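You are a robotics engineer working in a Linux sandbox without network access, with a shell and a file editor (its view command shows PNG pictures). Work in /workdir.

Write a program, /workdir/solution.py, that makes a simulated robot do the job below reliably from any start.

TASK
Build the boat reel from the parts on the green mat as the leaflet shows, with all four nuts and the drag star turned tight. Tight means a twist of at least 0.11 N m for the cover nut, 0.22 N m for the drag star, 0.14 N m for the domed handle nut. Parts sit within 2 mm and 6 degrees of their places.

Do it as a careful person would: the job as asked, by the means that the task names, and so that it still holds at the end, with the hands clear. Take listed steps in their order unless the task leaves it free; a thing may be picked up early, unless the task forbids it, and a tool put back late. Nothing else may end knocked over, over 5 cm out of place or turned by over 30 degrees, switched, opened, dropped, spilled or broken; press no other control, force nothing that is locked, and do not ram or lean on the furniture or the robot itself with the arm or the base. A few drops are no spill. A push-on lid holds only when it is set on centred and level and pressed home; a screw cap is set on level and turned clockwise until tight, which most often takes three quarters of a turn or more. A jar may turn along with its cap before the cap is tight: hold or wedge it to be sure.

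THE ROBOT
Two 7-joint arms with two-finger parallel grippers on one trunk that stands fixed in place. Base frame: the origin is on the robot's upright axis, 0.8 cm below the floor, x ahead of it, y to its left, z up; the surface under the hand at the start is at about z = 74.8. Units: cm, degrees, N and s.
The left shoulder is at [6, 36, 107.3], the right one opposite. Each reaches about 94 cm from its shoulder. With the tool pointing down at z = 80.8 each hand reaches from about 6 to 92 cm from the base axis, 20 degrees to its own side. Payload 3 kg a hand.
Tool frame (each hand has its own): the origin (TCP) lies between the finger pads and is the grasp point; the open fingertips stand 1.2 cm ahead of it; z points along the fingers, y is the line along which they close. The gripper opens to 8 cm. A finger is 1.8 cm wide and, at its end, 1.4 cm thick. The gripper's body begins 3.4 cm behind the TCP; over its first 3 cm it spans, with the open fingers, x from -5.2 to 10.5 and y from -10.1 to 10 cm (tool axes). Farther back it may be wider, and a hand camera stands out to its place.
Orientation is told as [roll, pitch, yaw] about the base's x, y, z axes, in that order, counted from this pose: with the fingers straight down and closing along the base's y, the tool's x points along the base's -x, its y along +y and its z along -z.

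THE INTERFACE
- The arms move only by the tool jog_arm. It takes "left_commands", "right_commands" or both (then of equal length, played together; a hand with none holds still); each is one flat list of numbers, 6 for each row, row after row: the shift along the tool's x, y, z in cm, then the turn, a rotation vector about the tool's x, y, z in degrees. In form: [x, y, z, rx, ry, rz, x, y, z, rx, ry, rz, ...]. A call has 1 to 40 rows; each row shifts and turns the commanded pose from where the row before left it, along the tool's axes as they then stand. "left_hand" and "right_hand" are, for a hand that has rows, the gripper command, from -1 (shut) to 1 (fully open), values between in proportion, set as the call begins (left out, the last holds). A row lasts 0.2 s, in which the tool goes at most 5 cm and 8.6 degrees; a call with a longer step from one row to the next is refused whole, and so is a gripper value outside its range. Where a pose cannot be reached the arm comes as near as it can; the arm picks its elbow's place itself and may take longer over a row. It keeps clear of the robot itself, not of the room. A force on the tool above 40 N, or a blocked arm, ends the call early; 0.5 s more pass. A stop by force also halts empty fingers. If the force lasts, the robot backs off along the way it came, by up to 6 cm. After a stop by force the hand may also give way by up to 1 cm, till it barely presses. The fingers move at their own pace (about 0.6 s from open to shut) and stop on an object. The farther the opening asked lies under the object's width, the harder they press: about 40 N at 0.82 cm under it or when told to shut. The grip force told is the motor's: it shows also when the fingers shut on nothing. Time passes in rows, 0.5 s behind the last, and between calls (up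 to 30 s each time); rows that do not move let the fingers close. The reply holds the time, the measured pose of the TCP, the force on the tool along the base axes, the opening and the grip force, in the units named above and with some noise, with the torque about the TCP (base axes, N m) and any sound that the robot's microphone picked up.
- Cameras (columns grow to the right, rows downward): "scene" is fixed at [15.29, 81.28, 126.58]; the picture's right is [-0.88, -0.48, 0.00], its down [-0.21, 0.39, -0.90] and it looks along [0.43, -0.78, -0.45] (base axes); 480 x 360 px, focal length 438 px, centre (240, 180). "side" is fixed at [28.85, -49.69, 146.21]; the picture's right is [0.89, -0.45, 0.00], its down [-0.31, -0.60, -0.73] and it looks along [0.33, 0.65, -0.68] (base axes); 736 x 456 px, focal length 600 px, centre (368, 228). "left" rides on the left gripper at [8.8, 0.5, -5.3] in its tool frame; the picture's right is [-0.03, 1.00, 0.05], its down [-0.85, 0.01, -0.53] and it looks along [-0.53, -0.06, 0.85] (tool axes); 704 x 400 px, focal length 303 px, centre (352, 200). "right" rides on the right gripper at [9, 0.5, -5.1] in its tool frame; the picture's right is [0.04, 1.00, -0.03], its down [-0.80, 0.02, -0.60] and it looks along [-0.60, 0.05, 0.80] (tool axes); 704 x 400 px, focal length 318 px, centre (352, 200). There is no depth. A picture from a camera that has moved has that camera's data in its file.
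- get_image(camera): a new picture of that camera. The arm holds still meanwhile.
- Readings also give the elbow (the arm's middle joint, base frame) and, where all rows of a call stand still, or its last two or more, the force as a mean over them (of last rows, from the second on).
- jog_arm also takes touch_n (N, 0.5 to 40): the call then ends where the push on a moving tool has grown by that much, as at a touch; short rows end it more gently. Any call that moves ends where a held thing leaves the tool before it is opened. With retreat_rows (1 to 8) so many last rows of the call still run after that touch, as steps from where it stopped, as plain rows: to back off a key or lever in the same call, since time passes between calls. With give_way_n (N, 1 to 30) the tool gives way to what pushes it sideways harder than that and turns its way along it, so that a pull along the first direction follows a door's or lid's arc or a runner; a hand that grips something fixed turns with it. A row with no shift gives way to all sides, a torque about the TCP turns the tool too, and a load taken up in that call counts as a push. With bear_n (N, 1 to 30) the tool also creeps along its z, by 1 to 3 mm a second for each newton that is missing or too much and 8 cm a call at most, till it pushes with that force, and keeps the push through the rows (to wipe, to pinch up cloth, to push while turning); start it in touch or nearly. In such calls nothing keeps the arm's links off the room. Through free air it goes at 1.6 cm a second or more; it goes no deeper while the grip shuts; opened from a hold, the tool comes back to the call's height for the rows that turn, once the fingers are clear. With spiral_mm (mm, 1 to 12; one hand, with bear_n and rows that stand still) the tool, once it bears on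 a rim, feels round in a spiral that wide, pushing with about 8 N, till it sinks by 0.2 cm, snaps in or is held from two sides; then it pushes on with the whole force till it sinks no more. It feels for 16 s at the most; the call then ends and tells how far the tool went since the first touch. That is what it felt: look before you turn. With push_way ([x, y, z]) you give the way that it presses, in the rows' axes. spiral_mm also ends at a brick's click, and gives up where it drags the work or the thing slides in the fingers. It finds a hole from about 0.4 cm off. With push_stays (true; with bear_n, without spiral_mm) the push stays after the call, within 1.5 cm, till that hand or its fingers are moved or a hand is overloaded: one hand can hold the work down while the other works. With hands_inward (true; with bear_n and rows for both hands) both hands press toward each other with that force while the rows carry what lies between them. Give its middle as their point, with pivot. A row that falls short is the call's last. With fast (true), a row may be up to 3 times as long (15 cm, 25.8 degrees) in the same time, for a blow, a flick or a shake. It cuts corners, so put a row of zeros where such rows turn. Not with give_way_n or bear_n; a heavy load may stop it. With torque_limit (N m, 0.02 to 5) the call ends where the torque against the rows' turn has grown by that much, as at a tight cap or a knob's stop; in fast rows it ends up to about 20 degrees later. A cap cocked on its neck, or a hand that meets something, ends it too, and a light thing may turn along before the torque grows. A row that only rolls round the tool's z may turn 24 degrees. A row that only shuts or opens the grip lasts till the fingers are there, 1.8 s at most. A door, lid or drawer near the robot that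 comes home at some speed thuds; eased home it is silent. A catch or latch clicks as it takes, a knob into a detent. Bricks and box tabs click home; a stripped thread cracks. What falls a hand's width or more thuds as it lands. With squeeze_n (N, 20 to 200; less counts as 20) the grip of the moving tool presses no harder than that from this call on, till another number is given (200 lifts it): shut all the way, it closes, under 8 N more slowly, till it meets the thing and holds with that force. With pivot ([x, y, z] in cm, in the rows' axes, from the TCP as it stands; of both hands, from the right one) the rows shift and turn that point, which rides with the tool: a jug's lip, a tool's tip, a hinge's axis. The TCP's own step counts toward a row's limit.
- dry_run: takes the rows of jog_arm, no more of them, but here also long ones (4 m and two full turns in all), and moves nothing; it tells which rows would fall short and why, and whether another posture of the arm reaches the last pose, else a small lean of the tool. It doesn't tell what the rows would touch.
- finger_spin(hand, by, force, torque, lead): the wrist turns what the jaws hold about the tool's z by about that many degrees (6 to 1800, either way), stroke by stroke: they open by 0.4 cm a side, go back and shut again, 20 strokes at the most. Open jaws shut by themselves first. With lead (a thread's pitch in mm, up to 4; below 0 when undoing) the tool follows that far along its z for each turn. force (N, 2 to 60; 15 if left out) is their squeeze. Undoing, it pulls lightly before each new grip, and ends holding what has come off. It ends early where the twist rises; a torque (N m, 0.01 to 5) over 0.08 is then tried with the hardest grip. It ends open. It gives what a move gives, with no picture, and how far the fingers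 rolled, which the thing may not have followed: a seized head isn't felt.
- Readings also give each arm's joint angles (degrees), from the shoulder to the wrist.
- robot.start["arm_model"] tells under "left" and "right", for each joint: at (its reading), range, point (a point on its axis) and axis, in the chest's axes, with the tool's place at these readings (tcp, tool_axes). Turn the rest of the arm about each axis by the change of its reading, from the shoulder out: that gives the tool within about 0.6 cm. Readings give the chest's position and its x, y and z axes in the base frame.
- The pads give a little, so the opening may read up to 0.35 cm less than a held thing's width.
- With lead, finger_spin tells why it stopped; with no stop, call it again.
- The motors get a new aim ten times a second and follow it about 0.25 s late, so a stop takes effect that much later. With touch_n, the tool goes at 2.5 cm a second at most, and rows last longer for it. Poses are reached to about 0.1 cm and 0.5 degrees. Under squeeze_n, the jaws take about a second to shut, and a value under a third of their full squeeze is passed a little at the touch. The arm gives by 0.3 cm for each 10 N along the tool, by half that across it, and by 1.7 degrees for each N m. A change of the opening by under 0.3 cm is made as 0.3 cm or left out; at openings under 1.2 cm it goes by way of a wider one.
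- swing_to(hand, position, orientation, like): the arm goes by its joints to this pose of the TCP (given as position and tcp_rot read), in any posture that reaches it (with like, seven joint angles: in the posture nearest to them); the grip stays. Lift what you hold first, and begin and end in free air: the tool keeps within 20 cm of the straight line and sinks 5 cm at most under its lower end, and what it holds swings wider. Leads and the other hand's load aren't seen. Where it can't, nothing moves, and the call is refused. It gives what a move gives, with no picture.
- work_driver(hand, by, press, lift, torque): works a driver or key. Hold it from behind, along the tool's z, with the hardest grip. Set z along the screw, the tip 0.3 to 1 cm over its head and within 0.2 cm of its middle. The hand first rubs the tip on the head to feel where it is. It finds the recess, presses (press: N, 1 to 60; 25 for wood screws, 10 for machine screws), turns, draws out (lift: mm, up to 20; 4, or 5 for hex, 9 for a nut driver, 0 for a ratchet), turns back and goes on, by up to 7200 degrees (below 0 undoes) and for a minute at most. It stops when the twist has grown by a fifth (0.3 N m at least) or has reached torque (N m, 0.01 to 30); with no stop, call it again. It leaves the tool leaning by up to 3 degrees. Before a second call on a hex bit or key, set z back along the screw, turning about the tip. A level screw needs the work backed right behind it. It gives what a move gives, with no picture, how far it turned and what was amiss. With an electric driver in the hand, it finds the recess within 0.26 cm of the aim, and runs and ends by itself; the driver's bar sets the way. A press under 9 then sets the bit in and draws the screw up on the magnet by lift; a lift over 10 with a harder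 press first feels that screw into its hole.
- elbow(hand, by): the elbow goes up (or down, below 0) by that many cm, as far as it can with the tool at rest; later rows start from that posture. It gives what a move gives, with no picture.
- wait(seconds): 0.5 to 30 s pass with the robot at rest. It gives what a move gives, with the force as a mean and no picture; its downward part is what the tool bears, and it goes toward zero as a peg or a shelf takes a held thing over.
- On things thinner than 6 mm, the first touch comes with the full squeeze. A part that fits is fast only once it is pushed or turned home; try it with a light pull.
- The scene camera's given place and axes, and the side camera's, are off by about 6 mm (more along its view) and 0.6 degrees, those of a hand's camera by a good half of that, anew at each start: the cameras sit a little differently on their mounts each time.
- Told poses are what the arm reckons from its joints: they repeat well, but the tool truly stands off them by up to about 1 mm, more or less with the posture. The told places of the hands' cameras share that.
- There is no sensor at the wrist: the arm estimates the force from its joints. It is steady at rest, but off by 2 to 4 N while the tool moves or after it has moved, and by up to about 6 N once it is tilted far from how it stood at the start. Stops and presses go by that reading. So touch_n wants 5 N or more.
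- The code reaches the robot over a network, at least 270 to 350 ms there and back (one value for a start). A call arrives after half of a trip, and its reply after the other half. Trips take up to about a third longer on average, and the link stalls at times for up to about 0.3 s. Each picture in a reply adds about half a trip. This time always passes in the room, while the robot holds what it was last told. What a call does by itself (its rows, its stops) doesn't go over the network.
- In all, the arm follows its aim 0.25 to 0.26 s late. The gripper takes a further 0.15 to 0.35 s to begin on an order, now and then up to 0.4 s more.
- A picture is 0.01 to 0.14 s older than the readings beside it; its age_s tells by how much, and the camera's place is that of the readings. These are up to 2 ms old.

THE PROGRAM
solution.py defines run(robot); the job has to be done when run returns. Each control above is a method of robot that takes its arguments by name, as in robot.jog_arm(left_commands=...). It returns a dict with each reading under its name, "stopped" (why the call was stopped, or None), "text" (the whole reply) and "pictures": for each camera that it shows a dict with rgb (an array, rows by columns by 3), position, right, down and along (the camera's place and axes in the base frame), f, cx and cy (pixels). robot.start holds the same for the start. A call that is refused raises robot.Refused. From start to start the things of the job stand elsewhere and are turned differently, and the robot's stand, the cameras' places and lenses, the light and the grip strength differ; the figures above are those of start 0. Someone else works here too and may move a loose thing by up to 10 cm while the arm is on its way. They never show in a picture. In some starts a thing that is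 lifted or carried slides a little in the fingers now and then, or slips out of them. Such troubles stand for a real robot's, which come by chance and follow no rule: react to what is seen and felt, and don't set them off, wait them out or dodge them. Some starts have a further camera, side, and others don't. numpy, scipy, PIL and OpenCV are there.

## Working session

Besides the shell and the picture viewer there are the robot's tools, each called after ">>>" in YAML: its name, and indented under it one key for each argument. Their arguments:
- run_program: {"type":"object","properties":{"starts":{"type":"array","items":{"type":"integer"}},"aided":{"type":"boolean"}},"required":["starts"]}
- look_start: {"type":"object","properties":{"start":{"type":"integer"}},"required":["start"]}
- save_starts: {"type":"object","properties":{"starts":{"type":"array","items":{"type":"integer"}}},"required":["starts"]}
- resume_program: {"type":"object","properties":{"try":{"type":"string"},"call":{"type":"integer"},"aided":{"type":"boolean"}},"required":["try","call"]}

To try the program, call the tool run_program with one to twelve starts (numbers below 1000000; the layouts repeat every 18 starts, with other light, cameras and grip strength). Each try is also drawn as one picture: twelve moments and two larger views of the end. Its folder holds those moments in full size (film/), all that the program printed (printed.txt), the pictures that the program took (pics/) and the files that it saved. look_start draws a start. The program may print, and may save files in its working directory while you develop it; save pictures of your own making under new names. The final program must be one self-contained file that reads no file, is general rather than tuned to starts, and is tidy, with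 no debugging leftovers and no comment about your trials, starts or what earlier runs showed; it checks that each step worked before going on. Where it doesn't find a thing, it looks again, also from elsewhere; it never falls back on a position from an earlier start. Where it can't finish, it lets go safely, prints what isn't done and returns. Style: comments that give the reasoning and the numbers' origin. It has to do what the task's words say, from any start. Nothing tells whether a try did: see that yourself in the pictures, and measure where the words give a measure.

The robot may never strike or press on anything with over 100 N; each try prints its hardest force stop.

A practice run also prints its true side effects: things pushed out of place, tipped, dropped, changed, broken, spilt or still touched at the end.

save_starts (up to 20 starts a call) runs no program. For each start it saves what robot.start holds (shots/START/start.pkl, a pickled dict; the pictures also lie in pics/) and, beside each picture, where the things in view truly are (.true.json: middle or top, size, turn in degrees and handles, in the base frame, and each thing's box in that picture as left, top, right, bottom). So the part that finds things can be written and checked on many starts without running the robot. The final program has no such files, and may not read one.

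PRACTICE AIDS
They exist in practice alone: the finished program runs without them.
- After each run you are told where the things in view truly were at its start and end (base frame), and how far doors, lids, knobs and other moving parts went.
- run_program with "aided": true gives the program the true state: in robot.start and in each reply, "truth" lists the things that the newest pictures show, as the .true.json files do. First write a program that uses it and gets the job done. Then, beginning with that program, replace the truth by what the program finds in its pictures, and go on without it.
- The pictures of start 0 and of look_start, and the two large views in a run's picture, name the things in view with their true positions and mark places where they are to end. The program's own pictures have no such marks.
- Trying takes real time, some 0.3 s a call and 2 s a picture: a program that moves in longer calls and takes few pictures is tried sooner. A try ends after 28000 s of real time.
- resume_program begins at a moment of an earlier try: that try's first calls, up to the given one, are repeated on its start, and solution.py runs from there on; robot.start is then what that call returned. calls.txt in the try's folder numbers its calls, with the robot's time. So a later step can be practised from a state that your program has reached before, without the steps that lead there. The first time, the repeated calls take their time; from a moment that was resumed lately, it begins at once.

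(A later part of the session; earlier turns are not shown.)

```bash
cd /workdir; cat src/37_finding.py src/40_arm.py
```

```text
# ---------------------------------------------------------------- finding things on the table

def balance(camera, views, frame):
    """Sets the camera's white from the stand's grey base and the mat round it."""
    base = frame.point([(x, y, 0.52) for x in np.arange(-5, 7, 0.5) for y in (-5.6, 5.6)])
    mat = frame.pose([heading(angle) * r for angle in range(0, 360, 6) for r in (10, 12, 14)])
    camera.white = np.zeros(3)
    grey, green = (np.median(np.vstack([view.tints(view.visible(points, [frame])) for view in views]), axis=0)
                   for points in (base, mat))
    camera.white = np.array([*grey[:2], green[2]])


class Ground:
    """A map of the table: where the bare green mat was seen, how far each place is off the mat, and
    what has changed since the first survey."""
    CELL, HALF = 0.25, 55

    def __init__(self, frame, views):
        self.corner, self.level = frame.pose.p[:2] - self.HALF, frame.pose.p[2]
        self.points = raster([*self.corner, self.level], 2 * self.HALF, self.CELL)
        self.green = np.zeros(self.points.shape[:2], np.float32)
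        self.changed = np.zeros_like(self.green)
        self.before = [(view.pose.p, self.shades(view)) for view in views]
        self.update(views)
        mat = np.argwhere((self.room > 0.6) & (norm(self.points - frame.pose.p) < 42))[:, ::-1].astype(np.int32)
        if len(mat) * self.CELL ** 2 < 300:
            raise Failed('the green mat was not found')
        corners = np.rint(cv2.boxPoints(cv2.minAreaRect(mat))).astype(np.int32)
        inside = cv2.fillConvexPoly(np.zeros(self.green.shape, np.uint8), corners, 1)
        off_mat = ndimage.distance_transform_edt(1 - inside) - ndimage.distance_transform_edt(inside)
        self.off_mat = (off_mat * self.CELL).astype(np.float32)

    def update(self, views):
        """Each place gets the share of the views that see it green; those from straight above count most."""
        total, green = np.full_like(self.green, 1e-3), self.green * 1e-3
        for view in views:
            weight = view.shows(self.points) * np.exp(-(norm(self.points[..., :2] - view.pose.p[:2]) / 13) ** 2)
            total += weight
            green += weight * (view.unlike(self.points, 'mat') < 3)
        self.green = green / total
        self.room = (ndimage.distance_transform_edt(self.green > 0.4) * self.CELL).astype(np.float32)

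    def shades(self, view):
        """How bright each place is against the 6 cm round it, which leaves out the exposure and most shadows."""
        grey = sample(view.smooth, view.project(self.points)).mean(2)
        shades = np.log((grey + 15) / (cv2.medianBlur(np.rint(grey).astype(np.uint8), 25) + 15.0))
        return np.where(view.shows(self.points), shades, np.nan).astype(np.float16)

    def compare(self, views):
        """Notes where the views differ from the first ones that were taken from the same places."""
        total, changed = np.full_like(self.green, 0.5), np.zeros_like(self.green)
        for view, (eye, before) in itertools.product(views, self.before):
            if norm(view.pose.p - eye) < 2:
                now, shifts = self.shades(view), itertools.product((-1, 0, 1), repeat=2)  # they may lie a cell apart
                steps = np.array([now - np.roll(before, shift, (0, 1)) for shift in shifts], np.float32)
                step = np.maximum(steps.min(0), -steps.max(0))
                total += np.isfinite(step)
                changed += step > 0.06
        self.changed = changed / total * (self.off_mat < 25)

    def has_changed(self, point):
        return sample(self.changed, ((point + grid(1, 0.25))[:, :2] - self.corner) / self.CELL).mean() > 0.1

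    def beyond(self, points):
        """How far the points are outside the mat's edge; below 0 on it."""
        return sample(self.off_mat, (points[..., :2] - self.corner) / self.CELL)

    def free(self, points):
        """How far the points are from the nearest place that is not bare mat."""
        return sample(self.room, (points[..., :2] - self.corner) / self.CELL)

    def spots(self, radius, known):
        """Places where something of about that size, and not a known body, covers the mat or has
        turned up; the likeliest first."""
        covered, width = (1 - self.green) * np.maximum(self.off_mat < 0, self.changed), 0.6 * radius / self.CELL
        for body in known:
            hull = cv2.convexHull(np.rint((body.skin[:, :2] - self.corner) / self.CELL).astype(np.int32))
            cv2.fillConvexPoly(covered, hull, 0)
            cv2.polylines(covered, [hull], True, 0, 3)
        blob = cv2.GaussianBlur(covered, (0, 0), width) - 1.5 * cv2.GaussianBlur(covered, (0, 0), 2.5 * width)
        peaks = (blob >= cv2.dilate(blob, np.ones((7, 7)))) & (blob > 0.1)
        return self.points[peaks][np.argsort(-blob[peaks])]


def raised_points(views, ground):
    """Marks that stand above the table beside the mat, each placed by two views."""
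    sift, found, points = cv2.SIFT_create(600), [], [np.zeros((0, 3))]
    for view in views:
        keys, looks = sift.detectAndCompute(cv2.cvtColor(view.rgb, cv2.COLOR_RGB2GRAY), view.clear)
        if len(keys) > 2:
            found.append((view.pose.p, view.rays([key.pt for key in keys]), looks))
    for (a, rays_a, looks_a), (b, rays_b, looks_b) in itertools.combinations(found, 2):
        pairs = [(m.queryIdx, m.trainIdx) for m, second in cv2.BFMatcher().knnMatch(looks_a, looks_b, k=2)
                 if m.distance < 0.75 * second.distance]
        if pairs:
            u, v = rays_a[[i for i, _ in pairs]], rays_b[[j for _, j in pairs]]
            across = np.cross(u, v)
            depth = (np.cross(b - a, v) * across).sum(1) / np.maximum(norm(across), 1e-6) ** 2
            meet = (norm(across) > 0.15) & (abs(unit(across) @ (b - a)) < 0.3) & (depth > 8) & (depth < 60)
            points.append((a + u * depth[:, None])[meet])
    points = np.unique(np.round(np.vstack(points), 1), axis=0)
    return points[(points[:, 2] > ground.level + 1.5) & (ground.beyond(points) > 0)]


def find_leaflets(views, ground):
    """The leaflets are printed boards, 31 cm tall, that lean back by 31 degrees: planes through many marks."""
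    points, boards = raised_points(views, ground), []
    while len(points) >= 15:
        planes = []
        for yaw in range(-45, 46):
            axes = about_z(yaw) @ turn([0, 31, 0])
            depths = np.sort(points @ axes[:, 0])
            counts = np.searchsorted(depths, depths + 0.6) - np.arange(len(depths))
            planes.append((counts.max(), yaw, depths[counts.argmax()] + 0.3, axes))
        count, _, depth, axes = max(planes)
        if count < 15:
            break
        local = points @ axes
        low, high = np.percentile(local[abs(local[:, 0] - depth) < 0.3], [2, 98], axis=0)
        foot = axes @ (depth, 0, (ground.level - depth * axes[2, 0]) / axes[2, 2])
        board = Body(Shape([Block((0, low[1] - 5, 0), (3, high[1] + 5, 33))]), Pose(foot, axes))  # 5 cm of blank margin
        edge = board.point(spaced((0, low[1], 0), (0, high[1], 0), 1))
        if ground.beyond(edge).min() > -1.5 and min((high - low)[1:]) > 5:
            boards.append(board)
        points = points[abs(local[:, 0] - depth) > 2]
    return boards


def nearest_views(views, points, others, most=3):
    """The nearest views that show nearly all of the points."""
    views = sorted(views, key=lambda view: norm(view.pose.p - points[0]))
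    return list(itertools.islice((view for view in views if len(view.visible(points, others)) > 0.7 * len(points)), most))


def fallen_likeness(body, view, others):
    """Seen from the side, the rims alone would fit any straight edge; so the edges along the part's axis
    count as much as those across it. Of its colour, all that is known is that it is not the mat's."""
    uv, normal = view.trace(body, body.edges(view, others))
    across = abs(normal @ unit(view.project(body.point(UP)) - view.project(body.pose.p))) > 0.7
    scores = view.agreement(uv, normal, 1.0)
    return (np.mean([scores[some].sum() / (some.sum() + 2) for some in (across, ~across)])
            - 0.3 * (view.unlike(body.middle, 'mat') < 2))


def likeness(kind, body, views, others):
    """How well the body's edges and colour fit: about 0.8 where the part is, under 0.4 elsewhere."""
    if body.shape is kind.fallen:
        return np.mean([fallen_likeness(body, view, others) for view in views])
    unlike = np.concatenate([view.unlike(view.visible(body.point(kind.paint), [body, *others]), kind.colour)
                             for view in views])
    off_colour = np.percentile(unlike, 35) if len(unlike) > 5 else 0
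    sharpness = 0.7 if kind is RATCHET else 1.0  # its teeth are too fine for the pixels
    return match(body, views, others) / sharpness - np.clip(0.08 * (off_colour - 2.5), 0, 0.5)


def toothed(body, view):
    """Near 1 if 14 teeth show round the top's rim: this tells the pinion from the sleeve and the nuts."""
    rim = body.point([heading(angle) * 0.79 + body.shape.bound.z1 * UP for angle in np.arange(112) * 360 / 112])
    waves = abs(np.fft.rfft(view.tints(rim)[:, 2])) ** 2
    return waves[14] / waves[8:21].sum()


def examined(kind, body, views, others, lean):
    """(likeness, body) after a fit to the views."""
    body = refine(body, views, others, rise=0.3, lean=lean, spin=kind.spin)
    # Each posture of the arm puts its view up to a millimetre off.
    alone = [refine(body, [view], others, reaches=(2, 1.5)) for view in views]
    score = np.mean([likeness(kind, own, [view], others) - max(0, norm(own.pose.p - body.pose.p) - 0.1)
                     for own, view in zip(alone, views)]) - 0.1 * (len(views) < 2)
    if kind in (PINION, SLEEVE, NUT) and body.shape is kind.shape:
        teeth = max(toothed(own, view) for own, view in zip(alone, views))
        score -= np.clip((0.5 - teeth) * (1 if kind is PINION else -1), 0, 0.3)
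    return score, body


def level_finds(kind, feet, plans, frame, others):
    """(likeness, body) for the places where the part may stand level, its foot at one of these heights."""
    scale, seeds, finds = frame.scale, [], []
    for plan, foot in itertools.product(plans, feet):
        for score, mark in plan.circles(frame.pose.p[2] + (foot + kind.mark[2]) * scale, np.array(kind.radii) * scale, 0.2):
            if np.percentile(plan.view.unlike(mark + (kind.paint - kind.mark) * scale, kind.colour), 35) < 4:
                seeds.append((score, mark))
    seeds.sort(key=lambda seed: -seed[0])
    turns = kind.turns() + [R @ about_z(180) for R in kind.turns() if kind is HANDLE]
    while seeds and len(finds) < 14:
        mark = seeds[0][1]
        seeds = [seed for seed in seeds if norm(seed[1] - mark) > 0.7]
        views = nearest_views([plan.view for plan in plans], mark + (kind.paint - kind.mark) * scale, [frame])
        if views:
            bodies = [Body(kind.shape, Pose(mark - R @ kind.mark * scale, R), scale) for R in turns]
            finds.append(examined(kind, scan(bodies, views, grid(0.3, 0.1))[1], views, others, 3))
            if finds[-1][0] > 0.6:  # the seeds for other heights of the same thing lie close by
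                seeds = [seed for seed in seeds if norm(seed[1] - mark) > 1.5]
    return finds


def tilted_find(kind, tilts, spot, views, frame, others):
    """(likeness, body) of the part as it would lie near the spot at one of these tilts."""
    views = nearest_views(views, spot + grid(1, 1, [1]), [frame, *others], 4)
    if not views:
        return 0.0, None
    bodies = []
    for tilt, spin in itertools.product(tilts, kind.turns(max(12, (kind.period or 0) / 12))):
        for way in np.linspace(0, 360, int(1 + 26 * math.sin(math.radians(tilt))), endpoint=False):
            body = Body(kind.shape if tilt < 45 else kind.fallen, Pose(R=turn(heading(way) * tilt) @ spin), frame.scale)
            bodies.append(body.at(body.pose.moved(spot - (*body.middle[:2], body.skin[:, 2].min()))))
    reach = 0.7 + 0.5 * kind.radius
    body = scan(bodies, views, grid(reach, reach / 9, (0.1, 0.5, 1.0)), others, 1.5)[1]
    return examined(kind, refine(body, views, others, 0.3, 10, kind.spin, reaches=(5, 4)), views, others, 10)

# ---------------------------------------------------------------- one arm

DOWN = np.diag([-1.0, 1.0, -1.0])  # tool axes at roll = pitch = yaw = 0
STILL = [0.0] * 6
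# Lengths from robot.start["arm_model"]: shoulder to elbow, elbow to wrist, and from the wrist
# to the TCP along and across the tool; the forearm's roll axis is 12.1 degrees off its length.
UPPER_ARM, FOREARM, WRIST_ALONG, WRIST_ACROSS, FOREARM_SKEW = 32.66, 39.28, 20.7, 8.8, 12.1


def tool_axes(yaw, tilt=0.0):
    """Fingers down, turned by yaw, then tilted about the closing line toward the camera's side."""
    return about_z(yaw) @ DOWN @ turn([0, tilt, 0])


class Arm:
    """Moves one arm to poses in the base frame and keeps its latest readings."""

    def __init__(self, robot, name):
        self.robot, self.name, self.side = robot, name, 1 if name == 'left' else -1
        self.shoulder = np.add(robot.start['chest position'], robot.start['arm_model'][name]['point'][0])
        self.roll_range = robot.start['arm_model'][name]['range'][6]
        self.read(robot.start)
        self.aim = self.pose  # the commanded pose, from which jog_arm counts
        picture = robot.start['pictures'].get(name) or self.picture()
        self.camera = Camera(self.pose.inverse() * told_pose(picture))
        self.load = None  # the held part's body, in the tool frame
        self.frame = None  # the reel's frame as this arm's camera places it

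    def read(self, reply):
        def own(key):
            return np.array(reply[f'{self.name}_{key}'], float)

        R = Rotation.from_euler('xyz', own('tcp_rot'), degrees=True).as_matrix() @ DOWN
        self.pose, self.force, self.torque = Pose(own('position'), R), own('force'), own('ft_torque')
        self.opening, self.grip_force = float(own('gripper_width')), float(own('grip_force'))
        self.joints, self.elbow = own('joint angles'), own('elbow')
        return reply

    def picture(self):
        return self.robot.get_image(camera=self.name)['pictures'][self.name]

    def look(self):
        return View(self.picture(), self.camera, self.opening)

    def posture(self, tool):
        """With the elbow up: the wrist's place, its bend (joint 6) and its roll (joint 7)."""
        z, forearm = tool.R[:, 2], unit((tool.p - self.shoulder) * (1, 1, 0))
        for _ in range(5):
            out = unit(forearm - z * (forearm @ z))
            wrist = tool.p - WRIST_ALONG * z - WRIST_ACROSS * out
            reach, line = norm(wrist - self.shoulder), unit(wrist - self.shoulder)
            cosine = (reach ** 2 + FOREARM ** 2 - UPPER_ARM ** 2) / (2 * reach * FOREARM)
            dip = math.acos(np.clip(cosine, -1, 1)) + math.radians(FOREARM_SKEW)
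            forearm = unit(forearm + 3 * (line * math.cos(dip) - unit(UP - line * line[2]) * math.sin(dip)))
        bend = math.degrees(math.acos(np.clip(forearm @ z, -1, 1))) * np.sign(np.cross(z, out) @ np.cross(line, UP))
        roll = -self.side * math.degrees(math.atan2(out @ tool.R[:, 1], -out @ tool.R[:, 0]))
        middle = np.mean(self.roll_range)
        return wrist, bend, middle + wrap(roll - middle)

    def spare(self, tool):
        """How far the pose keeps off the arm's limits: 0 just within them, 1 at ease."""
        wrist, bend, roll = self.posture(tool)
        return min(UPPER_ARM + FOREARM - 0.5 - norm(wrist - self.shoulder), (norm((wrist - self.shoulder)[:2]) - 21) / 2,
                   (bend - 6) / 4, 166 - bend, (roll - self.roll_range[0] - 6) / 6, (self.roll_range[1] - 6 - roll) / 6)

    def strain(self, tool):
        """A cost that grows toward the arm's limits."""
        spare = self.spare(tool)
        return 1.5 / spare if spare > 0.1 else np.inf

    def between(self, a, b, step=4.0, twist=7.5):
        """Poses from a (not included) to b, rolling the way round that joint 7 allows."""
        lean = rotvec_of(swing(a.R[:, 2], b.R[:, 2]))
        expected = (self.side * (self.posture(a)[2] - self.posture(b)[2])
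                    + azimuth(a.p - self.shoulder) - azimuth(b.p - self.shoulder))
        roll = expected + wrap(rotvec_of((turn(lean) @ a.R).T @ b.R)[2] - expected)
        n = max(1, math.ceil(max(norm(b.p - a.p) / step, math.hypot(norm(lean), roll) / twist)))
        return [Pose(a.p + (b.p - a.p) * t, turn(lean * t) @ a.R @ about_z(roll * t))
                for t in np.arange(1, n + 1) / n]

    def jog(self, rows, opening=None, **options):
        if opening is not None:
            options[self.name + '_hand'] = float(np.clip(opening / 4 - 1, -1, 1))
        options[self.name + '_commands'] = [float(x) for row in rows for x in row]
        return self.read(self.robot.jog_arm(**options))

    def follow(self, poses, rest=0, **options):
        """Runs through the poses, then rests for some rows. False if it stopped or fell short."""
        poses = list(poses) + [poses[-1]] * rest
        for first in range(0, len(poses), 40):
            rows = []
            for pose in poses[first:first + 40]:
                # jog_arm keeps two decimals; what a row loses by that is made up in the next.
                step = self.aim.inverse() * pose
                rows.append(np.round([*step.p, *rotvec_of(step.R)], 2))
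                self.aim = self.aim * Pose(rows[-1][:3], turn(rows[-1][3:]))
            reply = self.jog(rows, **options)
            miss = self.aim.inverse() * self.pose
            if reply['stopped'] or 'out of reach' in reply['text'] or norm(miss.p) > 1.2:
                self.aim = self.pose
                if 'left the tool' in reply['text']:
                    self.jog([STILL] * 3)  # once the fingers stand, their opening tells
                    self.check_load()
                return False
        return True

    def go(self, goal, step=4.0, **options):
        return self.follow(self.between(self.aim, goal, step), **options)

    def shift(self, way, step=4.0, **options):
        return self.go(self.aim.moved(way), step, **options)

    def corrected(self, goal):
        """The aim for a goal, allowing for how far friction leaves the tool behind its aim."""
        return Pose(self.aim.p + goal.p - self.pose.p, goal.R @ self.pose.R.T @ self.aim.R)

    def steer(self, goal, step=1.0, **options):
        return self.go(self.corrected(goal), step, **options)

    def grip(self, opening):
        """Sets the opening and waits till the fingers stand."""
        self.jog([STILL] * 3, opening=opening)
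        for _ in range(5):
            before = self.opening
            if abs(before - opening) < 0.1 or (opening == 0 and self.grip_force > 20):
                break
            self.jog([STILL] * 2)
            if abs(self.opening - before) < 0.03:
                break

    def spiral(self, force, width):
        """Lets the arm feel round for the hole under the held part, and push it in with that force."""
        self.jog([STILL] * 5, bear_n=force, spiral_mm=10 * width, push_way=[float(x) for x in -UP @ self.aim.R])
        self.aim = self.pose

    def check_load(self):
        if self.load and self.opening < 0.3:
            self.load = None
            raise Lost('it slipped out of the fingers')

    def lift_elbow(self):
        """The elbow drifts sideways as the arm works; poses repeat best with it on top."""
        across = unit(np.cross(UP, self.posture(self.pose)[0] - self.shoulder))
        if abs((self.elbow - self.shoulder) @ across) > 7:
            try:
                self.read(self.robot.elbow(hand=self.name, by=15))
            except self.robot.Refused:
                pass
```

```bash
cd /workdir; cat src/50_bench.py src/60_parts.py
```

```text
# ---------------------------------------------------------------- the bench

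BOARD = 2.5  # height of the board, with its pegs, on which the spool and the flat rings come


class Bench:
    """What is known to stand on the table, and moves that keep clear of it."""

    def __init__(self, robot):
        self.robot = robot
        self.arms = [Arm(robot, 'left'), Arm(robot, 'right')]
        self.active = None
        self.frame = None
        self.ground = None
        self.first_views = []  # the pictures that the cameras were calibrated from
        self.leaflets = []
        self.parts = kit()
        self.fallen = set()  # the kinds of which a part has slipped from the fingers
        self.misses = []  # places where a part was thought to be, and was not
        self.move = None  # the Move under way

    @property
    def level(self):
        return self.frame.pose.p[2]

    def bodies(self, but=()):
        return [self.frame, *self.leaflets, *(p.body for p in self.parts if p.body and p not in but)]

    def gap(self, points, but=()):
        """The least distance from the points to anything known on the table."""
        return min(body.gap(points) for body in self.bodies(but))

    def wrist_gap(self, arm, tool):
        """The room under the wrist, which comes low when the hand points away from the robot. It is
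        taken for a slab, 10 cm thick and 22 cm wide, that reaches 12 cm back from joint 6."""
        wrist = arm.posture(tool)[0]
        if wrist[2] > self.level + 25:
            return FAR
        ahead = unit(wrist - arm.shoulder)
        aside = unit(np.cross(UP, ahead))
        points = np.vstack([body.skin for body in self.bodies() if body not in self.leaflets])
        points = (points - wrist) @ np.array([ahead, aside, np.cross(ahead, aside)]).T
        return min(norm(points - np.clip(points, (-12, -6, 0), (0, 6, 0))).min(), wrist[2] - self.level - BOARD) - 5

    def is_free(self, arm, tool, margin):
        """Whether the hand can pass this pose at speed."""
        points = tool(np.vstack([HOUSING[::3], finger_points(arm.opening)[::4], *([arm.load.skin] if arm.load else [])]))
        if self.ground:
            # A loose part may have been moved anywhere on the mat. Off it stand the neighbours' things.
            beyond = self.ground.beyond(points)
            loose = max([BOARD] + [p.kind.height * p.body.scale for p in self.parts if p.body and not p.done])
            floor = np.where(beyond > 1, np.minimum(11 + beyond, 24), loose)
        else:
            # Nothing on the mat is taller than the frame; the leaflet leans away from 16 cm behind that.
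            floor = np.clip((self.frame.local(points)[:, 0] - 16) / math.tan(math.radians(31)), 11.5, 27)
        return ((points[:, 2] - floor).min() > self.level + margin
                and self.gap(points) > margin and self.wrist_gap(arm, tool) > margin)

    def route(self, arm, goal):
        """The lowest free way to the goal: straight, or up, across and down."""
        start, stops = arm.aim, []
        # A part that slips comes to less harm the lower it is carried, so it is raised only near its goal.
        for rise, share in itertools.product(np.arange(0, goal.p[2] - start.p[2] - 2) if arm.load else (), (1, 0.6, 0.4, 0.2)):
            low = Pose(start.p + share * (goal.p - start.p) * (1, 1, 0) + rise * UP, goal.R)
            if self.is_free(arm, low, 1.6):
                stops.append([start, start.moved(rise * UP), low, low.moved((goal.p - low.p) * UP), goal])
        stops.append([start, goal])
        for z in np.arange(min(start.p[2], goal.p[2]) + 2, self.level + 36, 2.0):
            stops.append([start] + [end.moved(UP * (z - end.p[2])) for end in (start, goal) if z > end.p[2]] + [goal])
        # Where the way would stretch or fold the arm too far, pass a pose in mid reach.
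        way = unit(unit((start.p - arm.shoulder) * (1, 1, 0)) + unit((goal.p - arm.shoulder) * (1, 1, 0)))
        roll = (arm.posture(start)[2] + arm.posture(goal)[2]) / 2
        middle = Pose([*(arm.shoulder + 55 * way)[:2], self.level + 28], tool_axes(azimuth(way) + arm.side * roll))
        stops += [[start, start.moved(UP * rise), middle, goal.moved(UP * rise), goal] for rise in (0, 5, 10, 15, 20)]
        for corners in stops:
            legs = [arm.between(a, b) for a, b in zip(corners, corners[1:])]
            if not all(arm.spare(pose) > min(0, arm.spare(start) - 0.1) for leg in legs for pose in leg):
                continue
            # Straight up from the start and down to the goal was checked when these were chosen.
            across = [pose for a, b in zip(corners, corners[1:]) if norm((a.p - b.p)[:2]) + norm(a.R - b.R).sum() > 0.01
                      for pose in [a] + arm.between(a, b, 2.0)]
            if all(self.is_free(arm, pose, 1.6) for pose in across):
                return [pose for leg in legs for pose in leg + leg[-1:]]
        return None

    def travel(self, arm, goal):
        for _ in range(3):
            poses = self.route(arm, goal)
            if poses is None:
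                break
            arrived = arm.follow(poses, rest=1)
            arm.check_load()
            arm.lift_elbow()
            if arrived:
                return
        raise Failed(f'the {arm.name} hand found no way')

    def park(self, arm):
        way = arm.side * 35
        self.travel(arm, Pose([*(arm.shoulder + 42 * heading(way))[:2], self.level + 34], tool_axes(way)))

    def use(self, arm):
        """Parks the other arm out to its own side, and calibrates this one's camera at first use."""
        if arm is not self.active:
            self.park(self.arms[arm is self.arms[0]])
            self.active = arm
        if arm.frame is None:
            self.calibrate(arm)
        for part in self.parts:
            if part.done:
                part.body = part.body.at(arm.frame.pose * self.frame.pose.inverse() * part.body.pose)
        self.frame = arm.frame

    def locate_frame(self):
        """Looks from where the hands start, and if need be from high above the table's middle."""
        level = 74.0  # the surface's told height is 74.8, give or take a centimetre or two
        found = [find_frame(arm.look(), level) for arm in self.arms]
        for x, arm in itertools.product((58, 46, 68), self.arms):
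            if max(score for score, _ in found) > 0.5:
                break
            arm.go(Pose((x, 18 * arm.side, level + 36), tool_axes(0, 20)), rest=1)
            found.append(find_frame(arm.look(), level))
        score, frame = max(found, key=lambda f: f[0])
        if score < 0.5:
            raise Failed('the frame was not found')
        self.frame = frame

    def overhead(self, arm, eyes):
        """Tool poses, all turned alike, that put the camera at these places looking down, or as
        much nearer to the shoulder, or higher, as the reach and the things on the table demand."""
        way, now = azimuth(eyes[0] - arm.shoulder), arm.posture(arm.aim)[2]
        rolls = sorted((-180, -135, -90, -45, 0, 45, 90), key=lambda roll: abs(roll - now) + roll % 180)
        shifts = [0 * UP] + [far * off for far in range(2, 24, 2) for off in (-heading(way), UP - heading(way) / 2)]
        for shift, tilt, roll in itertools.product(shifts, (32, 22, 10), rolls):
            axes = tool_axes(way + arm.side * roll, tilt)
            poses = [Pose(eye + shift - axes @ arm.camera.mount.p, axes) for eye in eyes]
            if all(arm.spare(pose) > 1 and self.is_free(arm, pose, 2.0) for pose in poses):
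                return poses
        return []

    def calibrate(self, arm):
        """Takes pictures of the frame from five places, each with another opening of the fingers."""
        ahead = unit((self.frame.pose.p - arm.shoulder) * (1, 1, 0))
        axes = np.array([ahead, np.cross(UP, ahead), UP])
        eyes = self.frame.pose.p + np.array([(0, 0, 36), (-2, 10, 27), (4, 0, 26), (-2, -10, 27), (-5, 0, 24)]) @ axes
        views = []
        for pose, opening in zip(self.overhead(arm, eyes), (0.5, 2.0, 4.0, 6.0, 8.0)):
            self.travel(arm, pose)
            arm.grip(opening)
            views.append(arm.look())
        if not views:
            raise Failed(f'the {arm.name} camera cannot be brought over the frame')
        self.frame = arm.frame = calibrated(arm.camera, views, self.frame)
        balance(arm.camera, views, arm.frame)
        self.first_views += views

    def look_down(self, eyes):
        """Pictures from above these places, each taken by the arm whose shoulder is nearer."""
        views = []
        for arm in sorted(self.arms, key=lambda arm: arm is not self.active):
            for eye in eyes:
                if arm is min(self.arms, key=lambda arm: norm(eye - arm.shoulder)):
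                    self.use(arm)
                    for pose in self.overhead(arm, [eye]):
                        self.travel(arm, pose)
                        views.append(arm.look())
        return views

    def survey(self):
        """Pictures of the whole mat, from a ring of places round the frame."""
        self.use(self.active or self.arms[0])
        ring = [(10, 0), (10, 22), (-3, 22), (-16, 22), (-16, 0), (-16, -22), (-3, -22), (10, -22)]
        return self.look_down([self.frame.pose([x, y, 26]) for x, y in ring])


# ---------------------------------------------------------------- the parts and their places

SEAT_YAWS = {BRIDGE: [0], COVER: [0], HANDLE: [-90, 90]}  # the handle's slot fits the flats of the shaft
SEATED = 0.3  # heights are known to about 0.15 cm, and what could stop a part short is at least 0.4 cm higher


class Part:
    """One part of the kit. seat: its place in the frame's axes. entry: the height in those axes at
    which its foot first meets what guides it."""

    def __init__(self, kind, at, z, entry, thread=None):
        self.kind, self.seat, self.entry, self.thread = kind, np.array([*at, z]), entry, thread
        self.body = None  # where it is; None while that is not known, or while it is held
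        self.last_seen = None
        self.blocked = []  # tool poses that met something unknown on the way down to it
        self.done = False

    def release(self, tips):
        """The height to which the hand lowers it. Over the drive shaft the palm would meet the shaft's tip
        with the fingertips at 10.4, so a ring is let go well down the shaft and slides the rest."""
        if self.thread:
            return self.thread.start
        return max(self.seat[2], 10.95 - tips) if tuple(self.seat[:2]) == SHAFT else self.seat[2]

    def pose_on(self, frame, yaw, z):
        return Pose(frame.point([*self.seat[:2], z]), frame.pose.R @ about_z(yaw))

    def seated(self, frame, yaw):
        return Body(self.kind.shape, self.pose_on(frame, yaw, self.seat[2]), frame.scale)


class Thread:
    """start: height at which it takes. pitch in cm. torque: the twist that counts as tight, in N m."""

    def __init__(self, start, pitch, torque):
        self.start, self.pitch, self.torque = start, pitch, torque


def kit():
    """The parts in the leaflet's order. Each seat's height is the sum of what lies under it."""
    middle, post_tips, shaft_tip = (0, 0), 11.5, 15.0
    return [Part(BEARING, middle, 2.35, 2.72), Part(SPOOL, middle, 2.55, 3.35), Part(BRIDGE, middle, 7.6, post_tips),
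            Part(RATCHET, SHAFT, 8.0, shaft_tip), Part(PINION, middle, 8.0, 9.65), Part(GEAR, SHAFT, 8.4, shaft_tip),
            Part(DISC, SHAFT, 9.4, shaft_tip), Part(PLATE, SHAFT, 9.6, shaft_tip), Part(COVER, middle, 8.0, shaft_tip),
            *(Part(NUT, post, 10.6, post_tips, Thread(11.1, 0.08, 0.11)) for post in POSTS),
            Part(SLEEVE, SHAFT, 10.5, shaft_tip), Part(STAR, SHAFT, 12.2, shaft_tip, Thread(12.65, 0.1, 0.22)),
            Part(HANDLE, SHAFT, 13.4, shaft_tip), Part(CAP, SHAFT, 14.0, shaft_tip, Thread(14.5, 0.08, 0.14))]


def find_parts(bench, views, least=0.5):
    """Looks in the views for each part whose place is not known."""
    frame, ground = bench.frame, bench.ground
    plans = [Plan(view, bench.level + 1.2, view.pose.p, 22, 0.09) for view in views]

    def missing():
        return {part.kind: part for part in bench.parts[::-1] if part.body is None}

    def standing(kind):
        # The two flat rings come on pegs 2 cm high; a small part may lie on something 1 cm thick.
        feet = [0, 1, 2] if kind in (RATCHET, DISC) else [0, 1] if kind.radius < 3 else [0.1]
        if kind in bench.fallen:  # it may lie on the side plate, or on the topmost wide part of the reel
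            feet.append(max([2.3] + [p.seat[2] + p.kind.mark[2] for p in bench.parts if p.done and p.kind.radii[0] > 3]))
        return level_finds(kind, feet, plans, frame, bench.bodies())

    def is_new(kind, point):
        # What has lain off the mat all along is a neighbour's.
        return ((ground.beyond(point) < (2 if kind in bench.fallen else 9) or ground.has_changed(point))
                and all(body.gap(point[None]) > 0.05 and norm((body.middle - point)[:2]) > 0.7 for body in bench.bodies()))

    def take(finds, least):
        finds = [(kind, score - 0.1 * sum(norm(body.middle - miss) < 1.5 for miss in bench.misses), body) for kind, score, body in finds]
        # The neighbours' kits have parts that look much the same, so those on the mat come first.
        finds.sort(key=lambda f: 0.02 * np.clip(ground.beyond(f[2].middle), 0, 9) - f[1])
        for kind, score, body in finds:
            if kind in missing() and score > least and is_new(kind, body.middle):
                debug('found', kind, score, body)  #DBG
                missing()[kind].body = body if body.pose.tilt > 10 else body.at(Pose(body.pose.p, about_z(body.pose.yaw)))

    take([(kind, *find) for kind in missing() if kind not in bench.fallen for find in standing(kind)], 0.6)
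    for kind in missing():  # what is left may be half hidden by another part, lean on something, or have fallen over
        finds = sorted((find for find in standing(kind) if is_new(kind, find[1].middle)), key=lambda find: -find[0])
        spots = [np.array([*body.middle[:2], bench.level]) for _, body in finds[:4]]
        spots += [spot for spot in ground.spots(kind.radius, bench.bodies()) if all(norm(spot - old) > 0.7 for old in spots)][:5]
        for spot, tilts in itertools.product(spots, [(0, 20, 40), *zip(FALLEN.get(kind, []))]):
            finds.append(tilted_find(kind, tilts, spot, views, frame, bench.bodies()))
        debug('candidates', kind, finds)  #DBG
        # A fit that floats over the table is less likely than one that rests on it.
        take([(kind, score - 0.3 * np.clip(abs(body.skin[:, 2].min() - bench.level) - 0.25, 0, 0.3), body)
              for score, body in finds if body], least)


def take_stock(bench):
    """Maps the table and finds all loose parts afresh."""
    views = bench.survey()
    if bench.ground is None:
        bench.ground = Ground(bench.frame, views + bench.first_views)
        bench.leaflets = find_leaflets(views + bench.first_views, bench.ground)
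        views += bench.first_views[1::7]  # two of them show what stands close to the frame
        bench.first_views = []
    else:
        bench.ground.update(views)
        bench.ground.compare(views)
    for part in bench.parts:
        if not part.done:
            part.body = None
    find_parts(bench, views)


def over_place(bench, part, frame, views):
    """Fits the part on its seat or above it. Returns its likeness, its height over the seat and its body."""
    kind, others = part.kind, bench.bodies([part])
    seated = [part.seated(frame, yaw) for yaw in SEAT_YAWS.get(kind, range(0, kind.period or 1, 3))]
    body = scan(seated, views, np.outer(np.arange(-0.2, part.entry - part.seat[2], 0.05), UP), others)[1]
    body = refine(body, views, others, lean=3, spin=kind.spin)
    found = likeness(kind, body, views, others), frame.local(body.pose.p)[2] - part.seat[2], body
    debug('placed', part, views, found)  #DBG
    return found


def look_at_place(bench, part):
    """The best of over_place in pictures from three sides of the reel."""
    found, riders = [(0.0, 0.0, None)], [p.body for p in bench.parts if p.done]
    frame, eye = bench.frame, bench.frame.point([0, 0, 27])
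    for view in bench.look_down([eye + 8 * heading(way) for way in (90, 180, 270)]):
        found.append(over_place(bench, part, refine(frame, [view], spin=1, riders=riders), [view]))
    return max(found, key=lambda f: f[0])


def look_round(bench, place, least):
    views = bench.look_down([np.array([*place[:2], bench.level + 23]) + 7 * heading(way) for way in (60, 180, 300)])
    bench.ground.update(views)
    find_parts(bench, views, least)


def search_for(bench, part):
    """Looks for a part round the place where it was last seen, on the reel, over the whole mat, and
    at last wherever something unknown lies."""
    if part.last_seen is not None:
        look_round(bench, part.last_seen, 0.6)
    if part.body is None and part.kind in bench.fallen:
        score, rise, body = look_at_place(bench, part)
        if score > 0.45:
            part.body, part.done = body, rise < SEATED and not part.thread
    if part.body is None:
        take_stock(bench)
    for spot in bench.ground.spots(part.kind.radius, bench.bodies())[:3]:
        if part.body is None:
            look_round(bench, spot, 0.45)
    if part.body is None:
        raise Failed('it was not found')
```

```bash
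cd /workdir; cat src/70_plan.py src/80_skills.py
```

```text
# ---------------------------------------------------------------- choosing the grip

ENTER, LEAVE = 1.3, 0.8  # how much wider than the part the fingers are as they come and as they go
ANY_YAW = np.arange(2.5, 360, 5)


class Grip:
    """A hold at a yaw and a tilt of the hand. With `rake` the wide open hand comes down that far
    off along its closing line, so that one finger draws the part in, with the front of its pad."""

    def __init__(self, hold, scale, yaw, tilt, rake=0.0):
        self.hold, self.tilt, self.rake = hold, tilt, rake
        self.width = hold.width * scale
        self.opening = self.width + ENTER + 2 * abs(rake)
        self.under = TIP * math.cos(math.radians(tilt)) + 0.9 * abs(math.sin(math.radians(tilt)))  # fingertips' lowest edge
        short = TIP * math.sin(math.radians(tilt)) * heading(yaw) * bool(rake)
        self.pose = Pose(np.array([*hold.at, hold.tips]) * scale + self.under * UP + short, tool_axes(yaw, tilt))
        self.rest = Pose(max(0, -hold.tips) * UP)  # how the part stands over the mat when it is let go there

    def tool_at(self, body, level):
        """Where the open hand stands to take the body. For a flat ring on the mat the fingertips touch down."""
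        tool = body.pose * self.pose * Pose((0, self.rake, 0))
        return tool.moved(max(0, level + self.under - 0.22 * (self.hold.tips < 0) - tool.p[2]) * UP)


class RightingGrip(Grip):
    """A grip across a part that has fallen over toward `way`. The hand goes from one tilt to another, which
    turns the part far enough to settle on its foot, or from its head onto its side."""

    def __init__(self, kind, body, level, way, tilt, end_tilt):
        hold = kind.holds[-1]
        super().__init__(hold, body.scale, 0, tilt)
        spot = body.point([*hold.at, (hold.tips + kind.height) / 2 - 0.1])
        spot[2] = max(spot[2] + 0.4, level + 0.1 + self.under)
        yaw = way + 180 * (end_tilt > tilt)
        self.pose = body.pose.inverse() * Pose(spot, tool_axes(yaw, tilt))
        rest = Pose(R=tool_axes(0, end_tilt) @ self.pose.R.T)
        tool = rest * self.pose
        points = np.vstack([body.at(rest).skin, tool(finger_points(self.width)), tool(HOUSING) - 0.8 * UP])
        self.rest = rest.moved(-points[:, 2].min() * UP)


class Move:
    """How a part is carried: by which arm, from which of its like poses, in which grip, and at which
    yaw against the frame it is set down. stroke: how far the hand can turn clockwise from there."""

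    def __init__(self, part, arm, body, grip, yaw, stroke, cost):
        self.part, self.arm, self.body, self.grip = part, arm, body, grip
        self.yaw, self.stroke, self.cost = yaw, stroke, cost
        self.gripped = False

    def tool_for(self, frame, z):
        """Where the hand has to stand for the held part's foot to be at that height over its place."""
        return self.part.pose_on(frame, self.yaw, z) * self.arm.load.pose.inverse()

    def height(self, frame):
        """The height of the held part's foot, in the frame's axes."""
        return frame.local((self.arm.pose * self.arm.load.pose).p)[2]


def pose_costs(bench, tool, openings, but):
    """For each arm, how unwelcome this pose of the hand is; infinite if it won't do."""
    strain = np.array([max(arm.strain(tool), arm.strain(tool.moved(8 * UP))) for arm in bench.arms])
    housing, fingers = tool(HOUSING), tool(np.vstack([finger_points(opening) for opening in spaced(*openings, 2.5)]))
    gap = min(bench.gap(np.vstack([housing, fingers]), but), housing[:, 2].min() - bench.level - 0.5)
    if gap < 0.12 or fingers[:, 2].min() < bench.level - 0.25:
        return strain + np.inf
    for i in np.flatnonzero((strain < np.inf) & (tool.tilt < 175)):
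        room = bench.wrist_gap(bench.arms[i], tool)
        strain[i] += 2 * max(0, FAR - room) ** 2 if room > 0.6 else np.inf
    # What is not bare mat may be a board or a neighbour's thing: better not to come down on it.
    low, tips = housing[housing[:, 2] < bench.level + 12], fingers[fingers[:, 2] < bench.level + 1.5]
    overhang = max(0, bench.ground.beyond(low).max() - 1) if len(low) else 0
    covered = (bench.ground.free(tips) < 0.3).mean() if len(tips) else 0
    hidden = max(0, 0.8 - bench.gap(tool(SIGHT), but))
    return strain + 2 * max(0, 1.5 - gap) ** 3 + 0.3 * overhang + 4 * math.sqrt(covered) + 6 * hidden


def stroke_options(bench, part, grip):
    """For each arm the (cost, yaw, stroke) of the longest free clockwise turn of a screwed part."""
    tools = [[part.pose_on(bench.frame, yaw, z) * grip.pose for z in (part.seat[2], part.thread.start)] for yaw in ANY_YAW]
    costs = np.array([np.max([pose_costs(bench, tool, (grip.width, grip.width + LEAVE), [part]) for tool in pair], axis=0)
                      for pair in tools])
    options = []
    for arm, own in zip(bench.arms, costs.T):
        clockwise = sorted(range(len(tools)), key=lambda i: -arm.side * arm.posture(tools[i][0])[2])
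        runs = [list(run) for free, run in itertools.groupby(clockwise, lambda i: own[i] < np.inf) if free]
        run = max(runs, key=len, default=[0])
        run = run[max(0, len(run) - 53) // 2:][:53]  # 260 degrees are enough
        stroke = 5 * (len(run) - 1)
        cost = 600 / stroke + abs(grip.tilt) / 3 if stroke >= 40 + (part.kind.period or 0) else np.inf
        options.append((cost, ANY_YAW[run[0]], stroke))
    return options


def endings(bench, part, grip, spot):
    """For each arm the best (cost, yaw, stroke) for setting the part down in this grip."""
    if spot is None and part.thread:
        return stroke_options(bench, part, grip)
    if spot is None:
        yaws = SEAT_YAWS.get(part.kind, ANY_YAW)
        poses = [part.pose_on(bench.frame, yaw, part.release(grip.hold.tips)) for yaw in yaws]
    else:  # the handle is laid pointing at the reel, so that the hand can later stand across it
        yaws = azimuth(bench.frame.local(spot)) + (np.array([0, 180]) if part.kind is HANDLE else ANY_YAW[::4])
        poses = [Pose(spot, bench.frame.pose.R @ about_z(yaw)) * grip.rest for yaw in yaws]
    costs = np.array([pose_costs(bench, pose * grip.pose, (grip.width, grip.width + LEAVE), [part]) for pose in poses])
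    return [(own.min(), yaws[own.argmin()], 0) for own in costs.T]


def grips(bench, part, aside):
    """(cost, grip, yaws of the part's like poses) for the ways to take it, the plainest first."""
    kind, scale, found = part.kind, part.body.scale, []
    if part.body.shape is kind.fallen:  # with its tips on the table, the hand can tilt from about -22 to 46 degrees
        ways = range(0, 360, 20) if part.body.pose.tilt > 170 else [azimuth(part.body.pose.R[:, 2])]
        tilts = [(-20, 54), (-14, 56), (46, -28), (-6, 60), (38, -30), (2, 66), (30, -34)]
        return [(2 * cost, RightingGrip(kind, part.body, bench.level, way, *pair), [0])
                for cost, pair in enumerate(tilts) for way in ways if aside]
    for hold in kind.holds if aside else kind.holds[:1]:
        if hold.closing or kind.period in (180, 360):
            likes, closing = range(0, 360, kind.period), hold.closing or range(0, 360, 10)
        else:  # a round part has a like pose for each way that the hand may come
            likes, closing = range(0, 360, kind.period or 10), [0]
        rake = (7.9 - ENTER - hold.width * scale) / 2
        rakes = (0, rake, -rake) if aside and kind.radius < 2 and hold.tips > 0 else [0]
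        for tilt, yaw, rake in itertools.product((0, 6, -6, 12, -12, 18, -18, 24, 30, 38, 46), closing, rakes):
            # A tilt leaves less of the pads on the part; one below 0 also lowers the camera toward its level.
            cost = max(tilt / 12, -tilt / 6) ** 1.5 + 5 * bool(rake) + 2 * (hold is not kind.holds[0])
            if aside or tilt == 0 or kind is not BEARING:  # the bearing needs a straight push
                found.append((cost, Grip(hold, scale, yaw, tilt, rake), likes))
    return sorted(found, key=lambda f: f[0])


def plan(bench, part, spot=None):
    """The best Move that takes the part to its seat, or to a spot on the mat; None if there is none."""
    best, move = np.inf, None
    for grip_cost, grip, likes in grips(bench, part, spot is not None):
        ends = None
        for like in likes if grip_cost < best else ():
            body = part.body.at(part.body.pose * Pose(R=about_z(like)))
            tool = grip.tool_at(body, bench.level)
            costs = grip_cost + pose_costs(bench, tool, (grip.width, grip.opening), [part])
            costs += 3 * sum(abs(tool.R[:, 1] @ old.R[:, 1]) ** 4 + max(0, tool.R[:, 0] @ old.R[:, 0]) for old in part.blocked)
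            if costs.min() >= best or body.gap(tool(HOUSING)) < 0.3:
                continue
            ends = ends or endings(bench, part, grip, spot)
            for arm, cost, (end_cost, end_yaw, stroke) in zip(bench.arms, costs, ends):
                cost += end_cost + 0.5 * (arm is not bench.active)
                if cost < best:
                    best, move = cost, Move(part, arm, body, grip, end_yaw, stroke, cost)
    return move


def cost_ahead(bench, part, body):
    """What it will cost to fit the part from that pose, once the parts before it are on the reel."""
    future, index = copy.copy(bench), bench.parts.index(part)
    future.parts = [copy.copy(each) for each in bench.parts]
    for earlier in future.parts[:index]:
        earlier.body = earlier.seated(bench.frame, SEAT_YAWS.get(earlier.kind, ANY_YAW)[0])
    future.parts[index].body = body
    move = plan(future, future.parts[index])
    return move.cost if move else np.inf


def free_spots(bench, part):
    """Places on the bare mat with room for the part and the fingers, which both hands reach; the best first."""
    spots = []
    for spot in bench.ground.points[::8, ::8].reshape(-1, 3)[bench.ground.room[::8, ::8].ravel() > part.kind.radius + 1]:
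        room = min(bench.ground.free(spot), *(norm((body.skin - spot)[:, :2]).min() for body in bench.bodies([part])))
        reach = max(norm((spot - arm.shoulder)[:2]) for arm in bench.arms)
        if room > part.kind.radius + 1:
            near_frame = max(0, 15 - norm(spot - bench.frame.pose.p))
            spots.append((0.3 * max(0, reach - 72) + 0.3 * near_frame - min(room - part.kind.radius, 5), len(spots), spot))
    return [spot for *_, spot in sorted(spots)[:3]]


def in_the_way(bench, part):
    """A loose part that lies on this one or leans over it."""
    lifted = np.vstack([part.body.skin + rise * UP for rise in (0.5, 0.7, 0.9, 1.1, 1.5, 2.0)])
    return next((other for other in bench.parts if other is not part and other.body and not other.done
                 and other.body.gap(lifted) < -0.06 and other.body.middle[2] > part.body.middle[2] + 0.3), None)


# ---------------------------------------------------------------- taking and placing

TOUCH = 6  # N; the force reading is off by up to 4 N while the arm moves
# Where to try a part that does not go in at once: so far along the tool's x, which is the camera's
# line of sight and least well known. The bores have 0.03 cm of play. None stands for a spiral.
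TRIES = [0, 0.06, -0.06, None, 0.15, -0.15, 0.25, -0.25, 0, None]


def sighted(kind, body, views, others):
    """The loose part, fitted to the pictures taken on the way down to it. It has to show in the latest."""
    if len(views) > 1 and len(body.edges(views[-1], others)) < 0.5 * len(body.edges(views[-1])):
        views.pop()  # something stands between it and the camera
        return body
    if len(views) == 1:
        shifts = grid(1.0, 0.07)
    else:  # the earlier pictures leave open mainly how far along their line of sight it is
        shifts = np.outer(np.arange(-1, 1.01, 0.05) / (len(views) - 1) ** 2, unit(body.middle - views[0].pose.p))
    spins = np.arange(-15, 15, 3) if kind.period and len(views) == 1 else [0]
    body = scan([body.at(body.pose * Pose(R=about_z(spin))) for spin in spins], views, shifts, others)[1]
    body = refine(body, views, others, rise=0.2 * (len(views) > 1), lean=5 * (body.pose.tilt > 1), spin=kind.spin)
    score = likeness(kind, body, views[-1:], others)
    debug('sighted', kind, score, body)  #DBG
    if score < (0.35 if len(views) == 1 else 0.15):  # from close by, teeth and knurls blur a rim
        raise Lost('it is not where it was seen before')
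    return body


def take(bench, move):
    """Comes down on the part in stages, looking before each, grips it and lifts it off."""
    part, arm, grip, body = move.part, move.arm, move.grip, move.body
    debug('move', part, move)  #DBG
    bench.use(arm)
    bench.move, part.last_seen = move, body.pose.p
    kind, others, views = part.kind, bench.bodies([part]), []
    bench.travel(arm, grip.tool_at(body, bench.level).moved(9 * UP))
    arm.grip(grip.opening)
    away = UP if body.shape is kind.fallen else body.pose.R[:, 2]
    for height, step in ((2.5, 1.0), (0, 0.3)):
        views.append(arm.look())
        body = sighted(kind, body, views, others)
        goal = grip.tool_at(body, bench.level).moved(height * away)
        arm.steer(goal, step, touch_n=TOUCH, rest=2)
        if norm(arm.pose.p - goal.p) > 0.35:
            part.blocked.append(goal)
            raise Failed('the hand met something on the way down to it')
    views.append(arm.look())
    body = sighted(kind, body, views, others)
    if kind in bench.fallen and 180 in FALLEN.get(kind, []) and abs(body.pose.R[2, 2]) > 0.9:
        # From afar, a nut looks much the same either way up.
        spot = np.array([*body.middle[:2], bench.level])
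        finds = [tilted_find(kind, [tilt], spot, views, bench.frame, others) for tilt in (0, 180)]
        debug('candidates', kind, finds)  #DBG
        best = max(finds, key=lambda find: find[0])[1]
        if best and best.shape is not body.shape:
            part.body = best
            raise Failed('it lies the other way up')
    arm.grip(0)
    move.gripped = True
    if abs(arm.opening - grip.width + 0.05) > 0.35:
        raise Lost('the fingers did not close on it')
    # The pads have centred the part between them and set it square to them.
    view = arm.look()
    in_hand, middle = view.tool.inverse() * body.pose, grip.pose.p - 0.5 * away @ body.pose.R
    square = swing(in_hand.R[:, 2], unit(in_hand.R[:, 2] * (1, 0, 1))) @ in_hand.R
    body = body.at(view.tool * Pose(in_hand(middle) * (1, 0, 1) - square @ middle, square))
    body = scan([body], [view], np.outer(np.arange(-0.5, 0.51, 0.05), unit(view.tool.R[:, 0] * (1, 1, 0))), others)[1]
    body = refine(body, [view], others, spin=kind.spin)
    arm.load, part.body = body.at(view.tool.inverse() * body.pose), None
    debug('gripped', kind, arm, view, body, grip)  #DBG
    arm.shift(2.5 * away, 0.7)
    arm.check_load()


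def look_at_load(bench, move):
    """Takes a picture, and corrects the held part's pose if it has slid in the pads. One picture
    tells little about depth, so the slide is taken to be vertical."""
    arm, kind, others = move.arm, move.part.kind, bench.bodies()
    arm.check_load()
    view = arm.look()
    held = arm.load.at(view.tool * arm.load.pose)
    first = held  #DBG
    # Toothed parts may also turn: the star about the finger that lies between two of its arms.
    pivot = (-1.85 * held.scale * (kind is STAR), 0, 0)
    spun = [arm.load.pose * about(pivot, [0, 0, angle]) for angle in (range(-10, 11) if kind in (STAR, RATCHET) else [0])]
    slid = scan([held.at(view.tool * pose) for pose in spun], [view], np.outer(np.arange(-0.8, 0.5, 0.02), UP), others)[1]
    if match(slid, [view], others) > max(0.3, match(held, [view], others) + 0.13):
        held = slid
    debug('held', kind, arm, view, first, held, others)  #DBG
    arm.load = held.at(view.tool.inverse() * held.pose)
    return view


def let_go(move):
    move.arm.grip(move.grip.width + LEAVE)
    move.arm.load = None
    move.arm.shift(2.5 * UP, 0.7, rest=1)


def put_down(bench, move):
    """Sets the held part down on a free place of the mat."""
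    part, arm = move.part, move.arm
    options = [(*endings(bench, part, move.grip, spot)[bench.arms.index(arm)], spot) for spot in free_spots(bench, part)]
    cost, yaw, _, spot = min(options, key=lambda option: option[0], default=(np.inf, 0, 0, None))
    if cost == np.inf:
        raise Failed('there is no free place for it')
    pose = Pose(spot, bench.frame.pose.R @ about_z(yaw))
    bench.travel(arm, (pose * move.grip.rest * arm.load.pose.inverse()).moved(9 * UP))
    look_at_load(bench, move)
    for height, step in ((1.0, 1.0), (-0.3, 0.15)):
        arm.steer((pose * move.grip.rest * arm.load.pose.inverse()).moved(height * UP), step, touch_n=TOUCH)
    arm.check_load()
    if arm.load.shape is part.kind.fallen:  # give it room to settle, and look for it afterwards
        arm.grip(move.grip.opening + 1)
        arm.load, part.last_seen = None, spot
        bench.fallen.add(part.kind)
        arm.shift(4 * UP, 0.7)
    else:
        part.body, part.blocked = arm.load.at(pose), []
        let_go(move)


def line_up(bench, move):
    """Brings the held part over its place. Returns the frame as measured from there, in the same
    pictures as the part, so that the errors of the arm and the camera cancel."""
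    part, arm = move.part, move.arm
    bench.travel(arm, move.tool_for(bench.frame, max(part.entry + 5, 13.5)))
    views = [look_at_load(bench, move)]
    arm.steer(move.tool_for(bench.frame, part.entry + 1.3), 1.0, touch_n=8, rest=2)
    views.append(look_at_load(bench, move))
    if move.height(bench.frame) > part.entry + 1.7:
        raise Failed('something is in the way above its place')
    hiding = [arm.load.at(view.tool * arm.load.pose) for view in views]
    frame = refine(bench.frame, views, hiding, rise=0.1, spin=1, riders=[p.body for p in bench.parts if p.done])
    debug('frame', frame, bench.frame)  #DBG
    return frame


def feel_down(move, frame, offset, z):
    """Lowers the held part, that far off its measured place, to height z or till it touches."""
    arm = move.arm
    aside = offset * unit(arm.pose.R[:, 0] * (1, 1, 0))
    # The joints' friction holds the hand off its aim by the way it last went, so that way is down.
    above = min(move.height(frame) + 0.3, move.part.entry + 0.5)
    poses = [arm.corrected(move.tool_for(frame, above + rise).moved(aside)) for rise in (0.4, 0.2, 0)]
    arm.follow(arm.between(arm.aim, poses[0]) + poses, rest=1)
    arm.steer(move.tool_for(frame, z).moved(aside), 0.13, touch_n=TOUCH, rest=1)


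def insert(bench, move):
    """Feels the held part down to where it is let go, or to where its thread starts. Returns the
    frame as measured from there."""
    part, arm = move.part, move.arm
    tight = part.kind is BEARING  # it has to be pushed into its cup, and cocks unless it is wiggled
    for _ in range(2):
        frame = line_up(bench, move)
        goal = part.release((arm.load.pose.inverse().p[2] - move.grip.under) / frame.scale)
        in_the_air = not part.thread and goal > part.seat[2] + 0.1
        for offset in [0, None] if tight else TRIES:
            if offset is None:
                arm.spiral(*((20, 0.2) if tight else (10, 0.4)))
            else:
                feel_down(move, frame, offset, goal if in_the_air else goal - 0.45)
            arm.check_load()
            debug('felt', part, arm, frame, offset, goal)  #DBG
            # A thread starts so little below the screw's tip that, after a spiral, only a turn will tell.
            if move.height(frame) < goal + SEATED * (2 if part.thread and offset is None else 1) and (offset is None or not tight):
                return frame
    raise Failed('it does not go into its place')


def press_home(move):
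    """Presses on the part with the shut fingertips, harder than a tight seat takes (25 N)."""
    arm, above = move.arm, move.arm.aim
    arm.grip(0)
    arm.shift(-1.5 * UP, 0.5, touch_n=8, rest=1)
    arm.shift(-2.2 * UP, 0.1, touch_n=28)
    debug('pressed', (arm.pose.p - above.p))  #DBG
    arm.go(above, 0.7)
    arm.grip(move.grip.width + LEAVE)


def check_place(bench, move, frame):
    """Looks whether the part that was let go sits on its seat; in doubt, also from other sides."""
    part, arm = move.part, move.arm
    views = [arm.look()]
    arm.shift(7 * UP, rest=2)
    views.append(arm.look())
    score, rise, body = over_place(bench, part, frame, views)
    if part.kind is PINION:  # steel on steel hardly shows, but it was felt down to its seat
        return
    if score < 0.3 or rise > SEATED:
        score, rise, body = look_at_place(bench, part)
    if score < 0.25:
        raise Lost('it is not in its place')
    if rise > SEATED:
        part.body = body
        raise Failed('it stands above its seat')


def place(bench, move):
    """Sets the held part in its place."""
    frame = insert(bench, move)
    move.part.body = move.part.seated(bench.frame, move.yaw)
    let_go(move)
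    if move.part.kind is BEARING:
        press_home(move)
    check_place(bench, move, frame)
```

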